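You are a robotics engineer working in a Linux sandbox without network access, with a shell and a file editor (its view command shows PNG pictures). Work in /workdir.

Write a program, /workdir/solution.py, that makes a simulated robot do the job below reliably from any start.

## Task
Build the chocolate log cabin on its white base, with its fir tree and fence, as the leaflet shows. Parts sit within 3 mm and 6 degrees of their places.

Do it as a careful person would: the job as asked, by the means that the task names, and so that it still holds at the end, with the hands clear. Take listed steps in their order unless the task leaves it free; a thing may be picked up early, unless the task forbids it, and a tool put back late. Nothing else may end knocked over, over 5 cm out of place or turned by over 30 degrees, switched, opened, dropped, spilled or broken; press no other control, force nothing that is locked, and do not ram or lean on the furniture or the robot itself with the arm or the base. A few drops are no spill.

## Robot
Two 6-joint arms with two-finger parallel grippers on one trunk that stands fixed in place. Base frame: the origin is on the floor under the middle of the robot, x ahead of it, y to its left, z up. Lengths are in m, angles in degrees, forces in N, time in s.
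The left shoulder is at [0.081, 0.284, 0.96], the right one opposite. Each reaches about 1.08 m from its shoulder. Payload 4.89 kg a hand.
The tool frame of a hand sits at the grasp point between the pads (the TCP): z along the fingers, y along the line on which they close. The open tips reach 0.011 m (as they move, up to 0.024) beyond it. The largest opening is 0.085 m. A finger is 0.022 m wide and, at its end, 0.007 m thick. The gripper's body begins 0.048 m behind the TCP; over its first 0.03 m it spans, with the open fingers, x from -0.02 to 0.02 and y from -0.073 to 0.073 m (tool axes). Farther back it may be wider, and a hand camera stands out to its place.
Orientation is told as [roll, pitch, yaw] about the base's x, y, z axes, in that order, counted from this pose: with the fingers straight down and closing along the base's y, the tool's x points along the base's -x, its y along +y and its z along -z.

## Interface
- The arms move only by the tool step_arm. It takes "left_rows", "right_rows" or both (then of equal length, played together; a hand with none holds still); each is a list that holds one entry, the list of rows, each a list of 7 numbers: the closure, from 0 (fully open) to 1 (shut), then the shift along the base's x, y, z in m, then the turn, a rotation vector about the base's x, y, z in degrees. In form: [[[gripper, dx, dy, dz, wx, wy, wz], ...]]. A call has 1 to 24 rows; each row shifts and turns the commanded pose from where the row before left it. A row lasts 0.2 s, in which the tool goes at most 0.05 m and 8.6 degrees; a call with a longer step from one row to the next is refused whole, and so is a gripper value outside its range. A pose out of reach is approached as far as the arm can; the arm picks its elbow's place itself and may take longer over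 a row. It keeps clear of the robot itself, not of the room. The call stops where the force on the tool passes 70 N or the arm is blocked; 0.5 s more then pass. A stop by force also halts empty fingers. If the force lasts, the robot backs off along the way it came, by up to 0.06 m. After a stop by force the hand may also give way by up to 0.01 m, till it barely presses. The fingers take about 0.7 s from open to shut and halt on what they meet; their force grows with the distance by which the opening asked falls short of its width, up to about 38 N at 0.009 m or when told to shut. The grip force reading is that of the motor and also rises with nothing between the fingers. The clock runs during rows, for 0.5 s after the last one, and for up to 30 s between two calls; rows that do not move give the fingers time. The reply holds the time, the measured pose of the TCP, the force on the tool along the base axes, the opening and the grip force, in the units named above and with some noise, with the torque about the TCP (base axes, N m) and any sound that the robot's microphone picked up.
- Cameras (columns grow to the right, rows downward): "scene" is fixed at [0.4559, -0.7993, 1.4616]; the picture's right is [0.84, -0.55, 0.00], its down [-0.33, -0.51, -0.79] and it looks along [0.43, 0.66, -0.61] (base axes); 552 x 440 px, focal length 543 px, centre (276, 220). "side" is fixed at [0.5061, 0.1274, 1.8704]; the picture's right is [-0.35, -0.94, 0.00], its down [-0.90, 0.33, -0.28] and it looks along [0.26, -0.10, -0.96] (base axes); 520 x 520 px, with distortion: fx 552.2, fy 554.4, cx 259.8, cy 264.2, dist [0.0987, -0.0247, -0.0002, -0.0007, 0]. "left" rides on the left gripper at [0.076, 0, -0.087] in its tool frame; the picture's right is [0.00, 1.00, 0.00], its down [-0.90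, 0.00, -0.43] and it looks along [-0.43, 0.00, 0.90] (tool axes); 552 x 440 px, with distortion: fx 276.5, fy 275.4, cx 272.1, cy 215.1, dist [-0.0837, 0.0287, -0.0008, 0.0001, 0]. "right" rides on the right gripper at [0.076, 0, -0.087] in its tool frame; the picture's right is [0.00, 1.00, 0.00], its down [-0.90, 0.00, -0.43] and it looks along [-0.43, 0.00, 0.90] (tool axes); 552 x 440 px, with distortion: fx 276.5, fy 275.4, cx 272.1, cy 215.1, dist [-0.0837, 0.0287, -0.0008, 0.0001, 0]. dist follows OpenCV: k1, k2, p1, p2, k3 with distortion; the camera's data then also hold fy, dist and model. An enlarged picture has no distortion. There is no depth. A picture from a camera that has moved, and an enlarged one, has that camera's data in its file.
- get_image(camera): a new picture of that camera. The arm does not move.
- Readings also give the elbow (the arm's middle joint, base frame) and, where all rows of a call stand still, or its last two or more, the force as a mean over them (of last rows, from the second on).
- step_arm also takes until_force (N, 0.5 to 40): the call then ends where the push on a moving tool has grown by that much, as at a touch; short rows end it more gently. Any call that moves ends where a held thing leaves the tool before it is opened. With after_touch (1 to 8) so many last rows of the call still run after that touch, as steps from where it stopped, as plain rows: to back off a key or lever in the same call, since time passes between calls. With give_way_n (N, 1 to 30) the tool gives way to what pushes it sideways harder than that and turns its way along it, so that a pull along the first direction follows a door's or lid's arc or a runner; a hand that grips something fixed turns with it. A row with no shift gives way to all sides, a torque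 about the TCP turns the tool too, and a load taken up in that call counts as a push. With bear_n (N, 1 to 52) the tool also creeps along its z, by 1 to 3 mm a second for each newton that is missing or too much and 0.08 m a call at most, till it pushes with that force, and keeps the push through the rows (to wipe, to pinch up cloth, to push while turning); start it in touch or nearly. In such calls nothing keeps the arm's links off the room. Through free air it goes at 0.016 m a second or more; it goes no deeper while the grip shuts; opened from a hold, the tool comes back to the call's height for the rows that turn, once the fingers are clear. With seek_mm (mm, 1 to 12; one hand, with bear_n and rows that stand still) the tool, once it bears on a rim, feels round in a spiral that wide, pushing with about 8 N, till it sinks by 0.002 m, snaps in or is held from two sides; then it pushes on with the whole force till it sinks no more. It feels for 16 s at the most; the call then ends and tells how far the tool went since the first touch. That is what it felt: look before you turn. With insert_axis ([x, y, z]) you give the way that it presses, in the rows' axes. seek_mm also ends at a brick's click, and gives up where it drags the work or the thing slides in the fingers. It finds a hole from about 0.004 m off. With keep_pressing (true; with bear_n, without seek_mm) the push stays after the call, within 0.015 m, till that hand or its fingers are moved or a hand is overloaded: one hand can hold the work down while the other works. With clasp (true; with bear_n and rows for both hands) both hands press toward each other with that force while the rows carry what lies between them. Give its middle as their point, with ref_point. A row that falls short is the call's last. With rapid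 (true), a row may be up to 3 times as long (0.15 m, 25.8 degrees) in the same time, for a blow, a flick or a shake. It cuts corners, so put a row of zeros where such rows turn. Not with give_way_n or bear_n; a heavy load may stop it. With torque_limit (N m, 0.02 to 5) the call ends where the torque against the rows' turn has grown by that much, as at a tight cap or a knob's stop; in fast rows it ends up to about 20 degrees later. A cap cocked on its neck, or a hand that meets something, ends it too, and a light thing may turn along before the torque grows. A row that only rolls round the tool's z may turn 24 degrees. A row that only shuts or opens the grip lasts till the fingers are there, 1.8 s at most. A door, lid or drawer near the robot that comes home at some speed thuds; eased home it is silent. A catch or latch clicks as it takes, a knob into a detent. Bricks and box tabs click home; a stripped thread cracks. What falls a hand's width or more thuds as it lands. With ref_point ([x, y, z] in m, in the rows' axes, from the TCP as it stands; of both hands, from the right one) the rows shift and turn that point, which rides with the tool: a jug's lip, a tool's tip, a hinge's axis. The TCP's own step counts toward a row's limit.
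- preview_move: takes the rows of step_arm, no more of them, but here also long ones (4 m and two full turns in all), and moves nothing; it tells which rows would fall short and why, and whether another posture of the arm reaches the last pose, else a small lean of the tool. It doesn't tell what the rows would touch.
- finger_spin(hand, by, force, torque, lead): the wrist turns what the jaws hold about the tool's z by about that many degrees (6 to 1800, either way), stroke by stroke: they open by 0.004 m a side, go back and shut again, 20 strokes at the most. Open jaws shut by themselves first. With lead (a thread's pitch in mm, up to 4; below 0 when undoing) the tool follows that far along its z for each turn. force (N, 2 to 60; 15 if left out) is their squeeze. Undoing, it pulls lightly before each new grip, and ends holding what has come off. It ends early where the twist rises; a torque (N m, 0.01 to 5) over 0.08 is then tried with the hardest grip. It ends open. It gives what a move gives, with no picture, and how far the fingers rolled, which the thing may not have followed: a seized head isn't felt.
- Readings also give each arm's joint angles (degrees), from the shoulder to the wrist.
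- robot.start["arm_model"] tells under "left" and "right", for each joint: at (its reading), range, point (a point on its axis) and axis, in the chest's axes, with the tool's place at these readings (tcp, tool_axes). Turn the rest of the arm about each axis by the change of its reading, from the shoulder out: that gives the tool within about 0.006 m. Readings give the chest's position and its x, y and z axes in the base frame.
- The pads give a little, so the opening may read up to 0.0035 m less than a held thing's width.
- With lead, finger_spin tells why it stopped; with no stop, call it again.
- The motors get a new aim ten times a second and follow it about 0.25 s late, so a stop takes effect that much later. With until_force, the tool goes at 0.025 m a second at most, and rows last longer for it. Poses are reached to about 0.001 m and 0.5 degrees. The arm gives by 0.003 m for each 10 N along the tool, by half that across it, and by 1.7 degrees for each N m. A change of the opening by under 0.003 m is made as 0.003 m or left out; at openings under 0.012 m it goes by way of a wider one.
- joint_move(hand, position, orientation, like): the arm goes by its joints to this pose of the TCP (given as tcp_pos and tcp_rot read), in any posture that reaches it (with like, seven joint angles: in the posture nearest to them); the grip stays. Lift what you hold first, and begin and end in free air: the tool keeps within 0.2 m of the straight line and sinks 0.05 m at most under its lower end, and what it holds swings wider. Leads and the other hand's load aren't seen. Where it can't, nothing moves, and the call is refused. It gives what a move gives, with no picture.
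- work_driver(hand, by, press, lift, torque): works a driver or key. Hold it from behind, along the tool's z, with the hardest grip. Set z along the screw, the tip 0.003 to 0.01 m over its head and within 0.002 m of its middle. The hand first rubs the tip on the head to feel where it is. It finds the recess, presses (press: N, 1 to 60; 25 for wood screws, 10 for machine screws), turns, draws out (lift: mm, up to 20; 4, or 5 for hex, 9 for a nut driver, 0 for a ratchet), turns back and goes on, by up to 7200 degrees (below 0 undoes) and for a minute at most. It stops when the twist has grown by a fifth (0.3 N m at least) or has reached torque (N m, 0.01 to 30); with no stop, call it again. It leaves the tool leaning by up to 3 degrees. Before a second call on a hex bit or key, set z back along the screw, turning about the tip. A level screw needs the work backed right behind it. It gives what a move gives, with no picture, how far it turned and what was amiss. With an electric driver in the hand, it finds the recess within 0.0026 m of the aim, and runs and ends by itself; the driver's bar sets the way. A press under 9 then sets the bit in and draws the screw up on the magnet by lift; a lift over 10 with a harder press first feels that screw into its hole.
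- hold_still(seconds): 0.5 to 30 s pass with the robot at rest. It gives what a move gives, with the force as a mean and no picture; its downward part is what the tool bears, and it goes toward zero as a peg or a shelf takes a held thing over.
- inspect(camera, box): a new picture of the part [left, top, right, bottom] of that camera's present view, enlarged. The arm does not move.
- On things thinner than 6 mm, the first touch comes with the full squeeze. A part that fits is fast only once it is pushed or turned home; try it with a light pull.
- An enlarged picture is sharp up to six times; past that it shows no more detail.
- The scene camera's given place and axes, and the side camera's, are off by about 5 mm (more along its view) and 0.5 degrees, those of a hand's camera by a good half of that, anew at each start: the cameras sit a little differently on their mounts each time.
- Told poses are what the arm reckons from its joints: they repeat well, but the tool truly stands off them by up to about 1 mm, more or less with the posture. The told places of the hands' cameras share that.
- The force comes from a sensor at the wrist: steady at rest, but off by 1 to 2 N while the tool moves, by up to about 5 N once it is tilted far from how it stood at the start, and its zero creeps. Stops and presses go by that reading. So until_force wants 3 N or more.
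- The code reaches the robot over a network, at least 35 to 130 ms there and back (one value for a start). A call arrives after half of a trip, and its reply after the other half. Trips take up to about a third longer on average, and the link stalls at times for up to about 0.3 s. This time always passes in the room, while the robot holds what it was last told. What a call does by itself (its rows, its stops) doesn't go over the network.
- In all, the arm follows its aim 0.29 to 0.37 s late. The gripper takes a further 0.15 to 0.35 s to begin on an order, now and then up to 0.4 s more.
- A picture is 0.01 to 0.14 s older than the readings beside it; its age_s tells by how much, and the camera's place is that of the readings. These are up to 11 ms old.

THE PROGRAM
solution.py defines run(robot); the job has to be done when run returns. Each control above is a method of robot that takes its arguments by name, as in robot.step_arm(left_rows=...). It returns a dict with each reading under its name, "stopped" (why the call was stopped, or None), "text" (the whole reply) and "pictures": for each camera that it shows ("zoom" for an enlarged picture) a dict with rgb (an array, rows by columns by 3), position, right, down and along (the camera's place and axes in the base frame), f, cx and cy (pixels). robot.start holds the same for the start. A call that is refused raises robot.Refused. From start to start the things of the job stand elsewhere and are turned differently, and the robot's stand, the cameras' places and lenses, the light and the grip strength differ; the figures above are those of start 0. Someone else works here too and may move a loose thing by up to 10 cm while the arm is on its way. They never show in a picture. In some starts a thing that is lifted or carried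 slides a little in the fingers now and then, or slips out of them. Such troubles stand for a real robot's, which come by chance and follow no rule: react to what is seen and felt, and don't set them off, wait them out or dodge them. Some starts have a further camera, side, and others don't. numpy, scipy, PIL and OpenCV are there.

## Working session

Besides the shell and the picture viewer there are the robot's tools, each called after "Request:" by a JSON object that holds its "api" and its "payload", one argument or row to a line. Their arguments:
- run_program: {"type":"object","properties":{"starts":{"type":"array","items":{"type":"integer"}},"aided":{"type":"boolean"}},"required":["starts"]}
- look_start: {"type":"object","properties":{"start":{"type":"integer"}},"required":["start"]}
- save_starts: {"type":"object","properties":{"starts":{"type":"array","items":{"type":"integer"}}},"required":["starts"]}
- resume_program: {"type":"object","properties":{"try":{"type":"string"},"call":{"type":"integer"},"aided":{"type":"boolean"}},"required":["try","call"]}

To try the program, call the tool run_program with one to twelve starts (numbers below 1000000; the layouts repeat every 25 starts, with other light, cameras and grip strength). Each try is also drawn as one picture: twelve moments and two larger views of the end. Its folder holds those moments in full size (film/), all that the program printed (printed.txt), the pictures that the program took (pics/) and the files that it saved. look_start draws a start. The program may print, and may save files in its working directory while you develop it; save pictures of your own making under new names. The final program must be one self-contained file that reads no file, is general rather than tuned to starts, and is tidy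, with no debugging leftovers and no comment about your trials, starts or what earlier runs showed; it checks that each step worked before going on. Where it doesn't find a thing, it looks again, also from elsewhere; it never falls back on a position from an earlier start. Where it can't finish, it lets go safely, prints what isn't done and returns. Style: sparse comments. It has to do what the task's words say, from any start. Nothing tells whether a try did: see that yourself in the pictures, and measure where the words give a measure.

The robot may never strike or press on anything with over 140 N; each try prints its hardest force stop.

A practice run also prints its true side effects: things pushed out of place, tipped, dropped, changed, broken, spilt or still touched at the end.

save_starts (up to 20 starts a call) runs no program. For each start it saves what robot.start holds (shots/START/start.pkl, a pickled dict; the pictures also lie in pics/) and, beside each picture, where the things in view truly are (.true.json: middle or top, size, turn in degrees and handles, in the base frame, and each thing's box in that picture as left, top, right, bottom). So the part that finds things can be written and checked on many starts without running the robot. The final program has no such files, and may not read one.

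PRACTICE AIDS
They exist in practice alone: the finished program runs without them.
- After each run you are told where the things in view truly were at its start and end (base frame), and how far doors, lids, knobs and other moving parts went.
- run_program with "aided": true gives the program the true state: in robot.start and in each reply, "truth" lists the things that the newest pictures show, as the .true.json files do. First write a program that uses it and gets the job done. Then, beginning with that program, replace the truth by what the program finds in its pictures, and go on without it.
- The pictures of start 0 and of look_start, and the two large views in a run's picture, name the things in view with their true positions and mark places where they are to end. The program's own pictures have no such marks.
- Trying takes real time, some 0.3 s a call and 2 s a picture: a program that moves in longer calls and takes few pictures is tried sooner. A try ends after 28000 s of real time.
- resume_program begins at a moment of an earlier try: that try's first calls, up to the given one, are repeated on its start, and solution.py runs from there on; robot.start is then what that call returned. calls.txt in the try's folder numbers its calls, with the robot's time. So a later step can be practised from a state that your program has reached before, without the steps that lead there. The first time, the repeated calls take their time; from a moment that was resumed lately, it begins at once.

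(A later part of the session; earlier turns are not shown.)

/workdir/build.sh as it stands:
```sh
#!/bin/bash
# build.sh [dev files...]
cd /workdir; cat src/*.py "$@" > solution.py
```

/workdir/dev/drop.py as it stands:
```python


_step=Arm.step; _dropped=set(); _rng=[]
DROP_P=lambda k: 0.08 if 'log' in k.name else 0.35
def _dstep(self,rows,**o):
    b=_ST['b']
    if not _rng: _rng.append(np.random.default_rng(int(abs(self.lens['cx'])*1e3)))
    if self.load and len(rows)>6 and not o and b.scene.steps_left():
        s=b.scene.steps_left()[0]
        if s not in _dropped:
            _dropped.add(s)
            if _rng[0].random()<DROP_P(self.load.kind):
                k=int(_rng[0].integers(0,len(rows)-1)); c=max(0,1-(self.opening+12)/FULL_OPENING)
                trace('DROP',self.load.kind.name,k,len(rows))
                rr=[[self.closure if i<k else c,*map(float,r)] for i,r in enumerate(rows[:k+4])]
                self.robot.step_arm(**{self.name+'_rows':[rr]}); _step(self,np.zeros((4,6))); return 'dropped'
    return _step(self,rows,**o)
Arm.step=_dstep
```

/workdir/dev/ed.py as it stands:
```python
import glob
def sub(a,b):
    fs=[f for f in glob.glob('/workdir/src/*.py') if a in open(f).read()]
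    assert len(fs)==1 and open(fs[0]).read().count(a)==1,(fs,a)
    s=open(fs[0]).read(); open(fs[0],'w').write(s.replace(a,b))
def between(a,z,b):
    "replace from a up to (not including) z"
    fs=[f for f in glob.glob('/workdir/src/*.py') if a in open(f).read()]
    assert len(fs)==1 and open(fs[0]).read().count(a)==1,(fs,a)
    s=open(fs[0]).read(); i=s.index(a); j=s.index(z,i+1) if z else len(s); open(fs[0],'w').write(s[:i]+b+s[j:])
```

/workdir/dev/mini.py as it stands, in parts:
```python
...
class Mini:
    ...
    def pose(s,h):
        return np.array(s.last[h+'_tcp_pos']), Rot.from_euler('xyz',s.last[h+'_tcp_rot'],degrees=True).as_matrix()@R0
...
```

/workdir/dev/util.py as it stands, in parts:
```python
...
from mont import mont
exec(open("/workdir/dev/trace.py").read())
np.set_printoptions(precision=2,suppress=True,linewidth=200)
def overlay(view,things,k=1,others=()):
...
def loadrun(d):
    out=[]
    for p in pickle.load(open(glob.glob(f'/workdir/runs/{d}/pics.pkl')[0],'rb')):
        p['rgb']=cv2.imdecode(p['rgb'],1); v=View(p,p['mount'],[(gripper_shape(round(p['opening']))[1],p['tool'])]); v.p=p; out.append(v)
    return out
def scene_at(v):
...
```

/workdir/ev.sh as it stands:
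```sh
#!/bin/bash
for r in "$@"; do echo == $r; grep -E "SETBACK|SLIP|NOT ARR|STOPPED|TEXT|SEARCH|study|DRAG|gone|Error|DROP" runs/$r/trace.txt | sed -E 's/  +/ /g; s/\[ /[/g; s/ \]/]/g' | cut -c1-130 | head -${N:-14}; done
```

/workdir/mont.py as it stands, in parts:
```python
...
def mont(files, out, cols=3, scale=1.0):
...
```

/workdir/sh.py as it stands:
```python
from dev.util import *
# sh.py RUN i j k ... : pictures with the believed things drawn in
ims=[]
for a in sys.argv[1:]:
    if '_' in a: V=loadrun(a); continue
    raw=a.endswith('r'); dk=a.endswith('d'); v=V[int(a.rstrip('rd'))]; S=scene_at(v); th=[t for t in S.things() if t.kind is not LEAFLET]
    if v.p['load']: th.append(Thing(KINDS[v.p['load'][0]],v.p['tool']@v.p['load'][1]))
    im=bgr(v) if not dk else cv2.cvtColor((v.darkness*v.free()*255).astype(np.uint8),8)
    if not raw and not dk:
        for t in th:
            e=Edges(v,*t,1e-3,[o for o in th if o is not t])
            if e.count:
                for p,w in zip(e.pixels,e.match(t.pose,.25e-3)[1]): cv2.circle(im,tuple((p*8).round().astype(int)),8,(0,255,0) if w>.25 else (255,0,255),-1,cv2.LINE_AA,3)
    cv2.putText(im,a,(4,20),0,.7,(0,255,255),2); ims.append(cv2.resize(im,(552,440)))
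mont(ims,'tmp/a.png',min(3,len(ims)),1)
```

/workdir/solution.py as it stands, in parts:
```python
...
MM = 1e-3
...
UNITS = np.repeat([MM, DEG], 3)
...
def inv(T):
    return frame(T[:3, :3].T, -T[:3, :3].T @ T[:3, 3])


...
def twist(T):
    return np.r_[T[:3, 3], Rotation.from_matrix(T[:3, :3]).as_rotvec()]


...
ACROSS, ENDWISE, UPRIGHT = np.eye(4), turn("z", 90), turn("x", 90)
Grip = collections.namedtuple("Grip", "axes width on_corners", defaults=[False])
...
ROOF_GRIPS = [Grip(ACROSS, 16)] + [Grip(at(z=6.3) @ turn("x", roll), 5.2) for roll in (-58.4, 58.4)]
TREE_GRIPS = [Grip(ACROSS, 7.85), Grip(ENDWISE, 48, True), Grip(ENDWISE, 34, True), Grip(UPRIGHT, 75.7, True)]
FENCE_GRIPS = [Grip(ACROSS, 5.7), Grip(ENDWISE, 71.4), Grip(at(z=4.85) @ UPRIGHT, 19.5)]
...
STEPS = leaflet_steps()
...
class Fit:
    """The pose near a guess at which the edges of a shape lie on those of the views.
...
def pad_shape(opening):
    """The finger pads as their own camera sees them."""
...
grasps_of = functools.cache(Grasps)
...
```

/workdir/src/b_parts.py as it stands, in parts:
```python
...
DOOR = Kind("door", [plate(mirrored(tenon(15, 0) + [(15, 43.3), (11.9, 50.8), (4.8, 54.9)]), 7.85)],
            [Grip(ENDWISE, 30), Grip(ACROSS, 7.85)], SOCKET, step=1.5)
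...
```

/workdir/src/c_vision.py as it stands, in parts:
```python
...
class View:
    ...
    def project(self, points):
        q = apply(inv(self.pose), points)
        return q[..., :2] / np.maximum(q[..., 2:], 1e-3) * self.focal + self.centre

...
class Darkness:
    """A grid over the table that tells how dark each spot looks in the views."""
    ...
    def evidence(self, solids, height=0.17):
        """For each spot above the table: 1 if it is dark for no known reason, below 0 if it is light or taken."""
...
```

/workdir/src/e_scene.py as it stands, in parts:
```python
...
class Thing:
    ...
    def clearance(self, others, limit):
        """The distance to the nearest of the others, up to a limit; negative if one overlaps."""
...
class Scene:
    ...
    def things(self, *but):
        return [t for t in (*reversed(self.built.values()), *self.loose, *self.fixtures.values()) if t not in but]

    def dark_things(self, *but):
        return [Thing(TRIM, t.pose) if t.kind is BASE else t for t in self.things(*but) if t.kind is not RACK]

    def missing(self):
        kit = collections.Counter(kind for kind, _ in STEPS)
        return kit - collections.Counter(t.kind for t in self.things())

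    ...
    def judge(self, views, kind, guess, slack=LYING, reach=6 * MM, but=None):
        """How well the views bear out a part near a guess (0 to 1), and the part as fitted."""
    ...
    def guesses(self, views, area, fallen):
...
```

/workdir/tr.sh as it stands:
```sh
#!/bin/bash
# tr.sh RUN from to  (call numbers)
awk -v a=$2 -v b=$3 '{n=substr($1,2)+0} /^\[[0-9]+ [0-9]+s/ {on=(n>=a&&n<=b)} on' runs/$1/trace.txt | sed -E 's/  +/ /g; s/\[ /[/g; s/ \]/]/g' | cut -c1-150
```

```bash
cd /workdir && cat > tmp/e1.py <<'E'
import sys; sys.path.insert(0,'/workdir/dev')
from ed import *
sub(", Grip(UPRIGHT, 75.7, True)]","]")
E
python tmp/e1.py; ./build.sh dev/hooks.py dev/drop.py; python -c "
import solution as s,time
for k,_ in s.STEPS[16:]:
    t=time.time(); g=s.grasps_of(k); print(k.name,len(g.costs),{float(w):round(g.costs[g.widths==w].min()) for w in set(g.widths)},round(time.time()-t,1))"; OMP_NUM_THREADS=1 timeout 570 python t36.py 014_start2:98 0 15 16 17 15 16 17 12 12
cat > t37.py <<'E'
from dev.util import *
for r in ['014_start17','014_start2']:
  V=loadrun(r)
  for i in (17,18,26,27):
    v=V[i]; v.blockers=[]; v.pose=v.told; sh=pad_shape(v.p['opening']); f=Fit([v],sh,v.p['tool'],(3,3,3,.4,.4,.4),6*MM)
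    k=abs(sh.along).max(1)>.9999; sh.points,sh.along=sh.points[k],sh.along[k]; g=Fit([v],sh,v.p['tool'],(3,3,3,.4,.4,.4),6*MM)
    print(round(f.score,2),round(g.score,2),twist(inv(g.pose)@f.pose)/UNITS)
E
python t37.py
```

```text
upper tree half 54532 {48.0: 24, 34.0: 26, 7.85: 5} 0.2
fence 20232 {19.5: 8, 5.7: 6, 71.4: 12} 0.2
lower tree half [-0. -1.  0.] [96.  2.] l w34.0 t45>45 c51 | r w34.0 t36>54 c50 | r w7.85 t0>0 c5 | OK 18 s
upper tree half [0. 1. 0.] [ 78. -25.] r w34.0 t36>54 c45 | r w7.85 t0>0 c16 | OK 26 s
fence [0. 1. 0.] [96. -6.] r w19.5 t27>27 c46 | l w71.4 t45>45 c38 | OK 41 s
lower tree half [-0. -1.  0.] [ 77. -39.] r w48.0 t36>54 c55 | r w7.85 t0>0 c5 | OK 8 s
upper tree half [0. 1. 0.] [ 82. -37.] r w34.0 t36>36 c75 | l w48.0 t0>48 c35 AIR[ 74. -15.  85.] w7.85 t43>0 | r w7.85 t0>0 c16 | OK 73 s
fence [0. 1. 0.] [ 95. -20.] r w71.4 t45>45 c51 | OK 9 s
door [0. 1. 0.] [96.  6.] l w30.0 t54>57 c37 AIR[75. -4. 89.] w7.85 t62>54 | r w30.0 t18>18 c19 | OK 16 s
door [0. 1. 0.] [93.  6.] l w30.0 t18>18 c42 | l w30.0 t36>54 c29 | OK 26 s
0.27 0.25 [-0.01 -0.37  0.65  0.53 -0.09 -0.51]
0.23 0.23 [ 0.   -0.01  0.18 -0.04 -0.04  0.16]
0.56 0.55 [ 0.02  0.01  0.07 -0.    0.09  0.03]
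0.67 0.66 [ 0.   -0.    0.08  0.    0.05 -0.02]
0.62 0.6 [ 0.02  0.    0.04 -0.01  0.06 -0.  ]
0.68 0.67 [ 0.02  0.    0.12 -0.01  0.17  0.02]
0.63 0.62 [ 0.02 -0.    0.04 -0.    0.06  0.  ]
0.67 0.66 [-0.    0.    0.06 -0.    0.04 -0.  ]
```

Request:
{"api": "run_program", "payload": {
  "starts": [3,6,10,11],
  "aided": true
}}

```text
start 3: the program ran to its end; ended at 1432 s after 780 calls; force stops 0; side effects: none; picture: runs/015_start3/film.png
truly, at the start (base frame, m): showpiece base middle [0.837, -0.055, 0.76], turned -103.0 degrees; long chocolate log middle [0.685, 0.235, 0.749], turned -86.0 degrees; long chocolate log middle [0.95, 0.432, 0.749], turned -169.0 degrees; short chocolate log middle [0.721, 0.441, 0.749], turned -77.0 degrees; short chocolate log middle [0.63, 0.329, 0.749], turned 80.0 degrees; long chocolate log middle [1.003, 0.04, 0.749], turned 99.0 degrees; long chocolate log middle [0.826, 0.193, 0.749], turned -86.0 degrees; short chocolate log middle [0.766, 0.314, 0.749], turned -115.0 degrees; short chocolate log middle [0.833, 0.371, 0.749], turned -79.0 degrees; long chocolate log middle [0.67, 0.035, 0.749], turned 106.0 degrees; long chocolate log middle [0.935, 0.211, 0.749], turned 30.0 degrees; chocolate gable middle [0.892, 0.336, 0.763], turned -95.0 degrees; chocolate gable middle [0.983, 0.368, 0.763], turned -12.0 degrees; chocolate roof middle [0.716, -0.329, 0.772], turned 77.0 degrees; chocolate chimney middle [1.036, -0.268, 0.753], turned -137.0 degrees; chocolate door piece middle [0.902, -0.286, 0.773], turned -108.0 degrees
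truly, at the end (base frame, m): showpiece base middle [0.837, -0.055, 0.76], turned -103.0 degrees; long chocolate log middle [0.89, -0.035, 0.779], turned -103.0 degrees; long chocolate log middle [0.83, -0.02, 0.815], turned 77.0 degrees; short chocolate log middle [0.85, -0.071, 0.806], turned 167.0 degrees; short chocolate log middle [0.87, 0.017, 0.788], turned -12.0 degrees; long chocolate log middle [0.891, -0.034, 0.815], turned 77.0 degrees; long chocolate log middle [0.829, -0.02, 0.779], turned -103.0 degrees; short chocolate log middle [0.849, -0.071, 0.788], turned 168.0 degrees; short chocolate log middle [0.871, 0.016, 0.806], turned -13.0 degrees; long chocolate log middle [0.829, -0.021, 0.797], turned 77.0 degrees; long chocolate log middle [0.892, -0.034, 0.797], turned -103.0 degrees; chocolate gable middle [0.85, -0.072, 0.838], turned -13.0 degrees; chocolate gable middle [0.87, 0.016, 0.838], turned -13.0 degrees; chocolate roof middle [0.86, -0.029, 0.857], turned -103.0 degrees; chocolate chimney middle [0.852, -0.064, 0.891], turned 167.0 degrees; chocolate door piece middle [0.814, -0.017, 0.786], turned 77.0 degrees

start 6: the program ran to its end; ended at 1025 s after 604 calls; force stops 0; side effects: none; picture: runs/015_start6/film.png
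truly, at the start (base frame, m): showpiece base middle [0.825, -0.074, 0.76], turned -88.0 degrees; long chocolate log middle [0.645, 0.159, 0.749], turned 73.0 degrees; long chocolate log middle [0.662, -0.129, 0.749], turned -105.0 degrees; short chocolate log middle [0.767, 0.339, 0.749], turned 87.0 degrees; short chocolate log middle [0.694, 0.296, 0.749], turned -89.0 degrees; long chocolate log middle [0.974, 0.106, 0.749], turned -111.0 degrees; long chocolate log middle [0.856, 0.187, 0.749], turned 151.0 degrees; short chocolate log middle [0.916, 0.261, 0.749], turned 179.0 degrees; short chocolate log middle [0.85, 0.374, 0.749], turned -120.0 degrees; long chocolate log middle [0.764, 0.089, 0.749], turned -1.0 degrees; long chocolate log middle [1.069, 0.229, 0.749], turned -2.0 degrees; chocolate gable middle [0.951, 0.422, 0.763], turned 25.0 degrees; chocolate gable middle [0.741, 0.183, 0.763], turned 79.0 degrees; chocolate roof middle [0.736, -0.367, 0.772], turned 125.0 degrees; chocolate chimney middle [0.868, -0.534, 0.753], turned -7.0 degrees; chocolate door piece middle [0.903, -0.266, 0.773], turned -102.0 degrees
truly, at the end (base frame, m): showpiece base middle [0.825, -0.074, 0.76], turned -88.0 degrees; long chocolate log middle [0.809, -0.043, 0.779], turned 91.0 degrees; long chocolate log middle [0.873, -0.041, 0.779], turned 92.0 degrees; short chocolate log middle [0.842, -0.087, 0.788], turned 2.0 degrees; short chocolate log middle [0.839, 0.003, 0.806], turned 1.0 degrees; long chocolate log middle [0.873, -0.041, 0.815], turned -88.0 degrees; long chocolate log middle [0.872, -0.041, 0.797], turned 92.0 degrees; short chocolate log middle [0.842, -0.087, 0.806], turned -178.0 degrees; short chocolate log middle [0.839, 0.004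, 0.788], turned -178.0 degrees; long chocolate log middle [0.809, -0.043, 0.797], turned 92.0 degrees; long chocolate log middle [0.808, -0.043, 0.815], turned -89.0 degrees; chocolate gable middle [0.842, -0.087, 0.838], turned -178.0 degrees; chocolate gable middle [0.839, 0.003, 0.838], turned 2.0 degrees; chocolate roof middle [0.736, -0.367, 0.772], turned 125.0 degrees; chocolate chimney middle [0.868, -0.534, 0.753], turned -7.0 degrees; chocolate door piece middle [0.855, -0.118, 0.797], turned -103.0 degrees
Not finished: no door was found. Not in place: 1 x door, 1 x roof, 1 x chimney, 1 x lower tree half, 1 x upper tree half, 1 x fence.

start 10: the program ran to its end; ended at 1162 s after 625 calls; force stops 0; side effects: none; picture: runs/015_start10/film.png
truly, at the start (base frame, m): showpiece base middle [0.795, -0.06, 0.76], turned -87.0 degrees; long chocolate log middle [0.693, 0.159, 0.749], turned -108.0 degrees; long chocolate log middle [0.705, 0.256, 0.749], turned 2.0 degrees; short chocolate log middle [0.663, 0.376, 0.749], turned 97.0 degrees; short chocolate log middle [0.946, 0.376, 0.749], turned 163.0 degrees; long chocolate log middle [0.759, 0.16, 0.749], turned -84.0 degrees; long chocolate log middle [0.881, 0.162, 0.749], turned -83.0 degrees; short chocolate log middle [0.807, 0.316, 0.749], turned -83.0 degrees; short chocolate log middle [0.839, 0.48, 0.749], turned 31.0 degrees; long chocolate log middle [0.95, -0.121, 0.749], turned -79.0 degrees; long chocolate log middle [0.972, 0.08, 0.749], turned -59.0 degrees; chocolate gable middle [1.046, 0.333, 0.763], turned 92.0 degrees; chocolate gable middle [0.97, 0.225, 0.763], turned -172.0 degrees; chocolate roof middle [0.722, -0.3, 0.772], turned 96.0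 degrees; chocolate chimney middle [0.728, -0.436, 0.753], turned 132.0 degrees; chocolate door piece middle [0.857, -0.306, 0.773], turned -78.0 degrees
truly, at the end (base frame, m): showpiece base middle [0.795, -0.06, 0.76], turned -87.0 degrees; long chocolate log middle [0.842, -0.026, 0.797], turned -88.0 degrees; long chocolate log middle [0.778, -0.029, 0.797], turned 92.0 degrees; short chocolate log middle [0.808, 0.018, 0.806], turned 3.0 degrees; short chocolate log middle [0.811, -0.072, 0.806], turned -178.0 degrees; long chocolate log middle [0.778, -0.029, 0.779], turned -88.0 degrees; long chocolate log middle [0.842, -0.025, 0.779], turned -88.0 degrees; short chocolate log middle [0.812, -0.072, 0.788], turned 3.0 degrees; short chocolate log middle [0.808, 0.017, 0.788], turned 3.0 degrees; long chocolate log middle [0.841, -0.025, 0.815], turned -87.0 degrees; long chocolate log middle [0.777, -0.028, 0.815], turned -88.0 degrees; chocolate gable middle [0.811, -0.073, 0.838], turned -177.0 degrees; chocolate gable middle [0.807, 0.017, 0.838], turned -177.0 degrees; chocolate roof middle [0.809, -0.028, 0.857], turned -87.0 degrees; chocolate chimney middle [0.811, -0.063, 0.891], turned 92.0 degrees; chocolate door piece middle [0.763, -0.029, 0.786], turned 92.0 degrees
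Not finished: no arm can bring the upper tree half to its place. Not in place: 1 x upper tree half, 1 x fence.

start 11: the program ran to its end; ended at 1310 s after 725 calls; force stops 0; side effects: none; picture: runs/015_start11/film.png
truly, at the start (base frame, m): showpiece base middle [0.771, -0.112, 0.76], turned 82.0 degrees; long chocolate log middle [0.785, 0.114, 0.749], turned 111.0 degrees; long chocolate log middle [0.639, 0.095, 0.749], turned -90.0 degrees; short chocolate log middle [0.655, 0.251, 0.749], turned -77.0 degrees; short chocolate log middle [0.712, 0.295, 0.749], turned -105.0 degrees; long chocolate log middle [0.865, 0.442, 0.749], turned -85.0 degrees; long chocolate log middle [0.947, -0.049, 0.749], turned 104.0 degrees; short chocolate log middle [0.702, 0.426, 0.749], turned 35.0 degrees; short chocolate log middle [0.792, 0.276, 0.749], turned 77.0 degrees; long chocolate log middle [0.854, 0.189, 0.749], turned -99.0 degrees; long chocolate log middle [0.968, 0.098, 0.749], turned -40.0 degrees; chocolate gable middle [0.973, 0.391, 0.763], turned 62.0 degrees; chocolate gable middle [0.974, 0.272, 0.763], turned -151.0 degrees; chocolate roof middle [0.726, -0.379, 0.772], turned -102.0 degrees; chocolate chimney middle [0.967, -0.408, 0.753], turned -164.0 degrees; chocolate door piece middle [0.842, -0.37, 0.773], turned -82.0 degrees
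truly, at the end (base frame, m): showpiece base middle [0.771, -0.112, 0.76], turned 82.0 degrees; long chocolate log middle [0.719, -0.137, 0.779], turned 82.0 degrees; long chocolate log middle [0.782, -0.146, 0.779], turned -98.0 degrees; short chocolate log middle [0.744, -0.187, 0.788], turned 172.0 degrees; short chocolate log middle [0.744, -0.187, 0.806], turned 172.0 degrees; long chocolate log middle [0.783, -0.146, 0.797], turned -98.0 degrees; long chocolate log middle [0.719, -0.137, 0.815], turned 82.0 degrees; short chocolate log middle [0.757, -0.098, 0.806], turned -8.0 degrees; short chocolate log middle [0.757, -0.097, 0.788], turned -8.0 degrees; long chocolate log middle [0.719, -0.137, 0.797], turned -98.0 degrees; long chocolate log middle [0.782, -0.147, 0.815], turned -98.0 degrees; chocolate gable middle [0.744, -0.187, 0.838], turned -8.0 degrees; chocolate gable middle [0.757, -0.098, 0.838], turned 172.0 degrees; chocolate roof middle [0.75, -0.143, 0.857], turned 82.0 degrees; chocolate chimney middle [0.756, -0.107, 0.891], turned 172.0 degrees; chocolate door piece middle [0.798, -0.149, 0.786], turned -97.0 degrees
```

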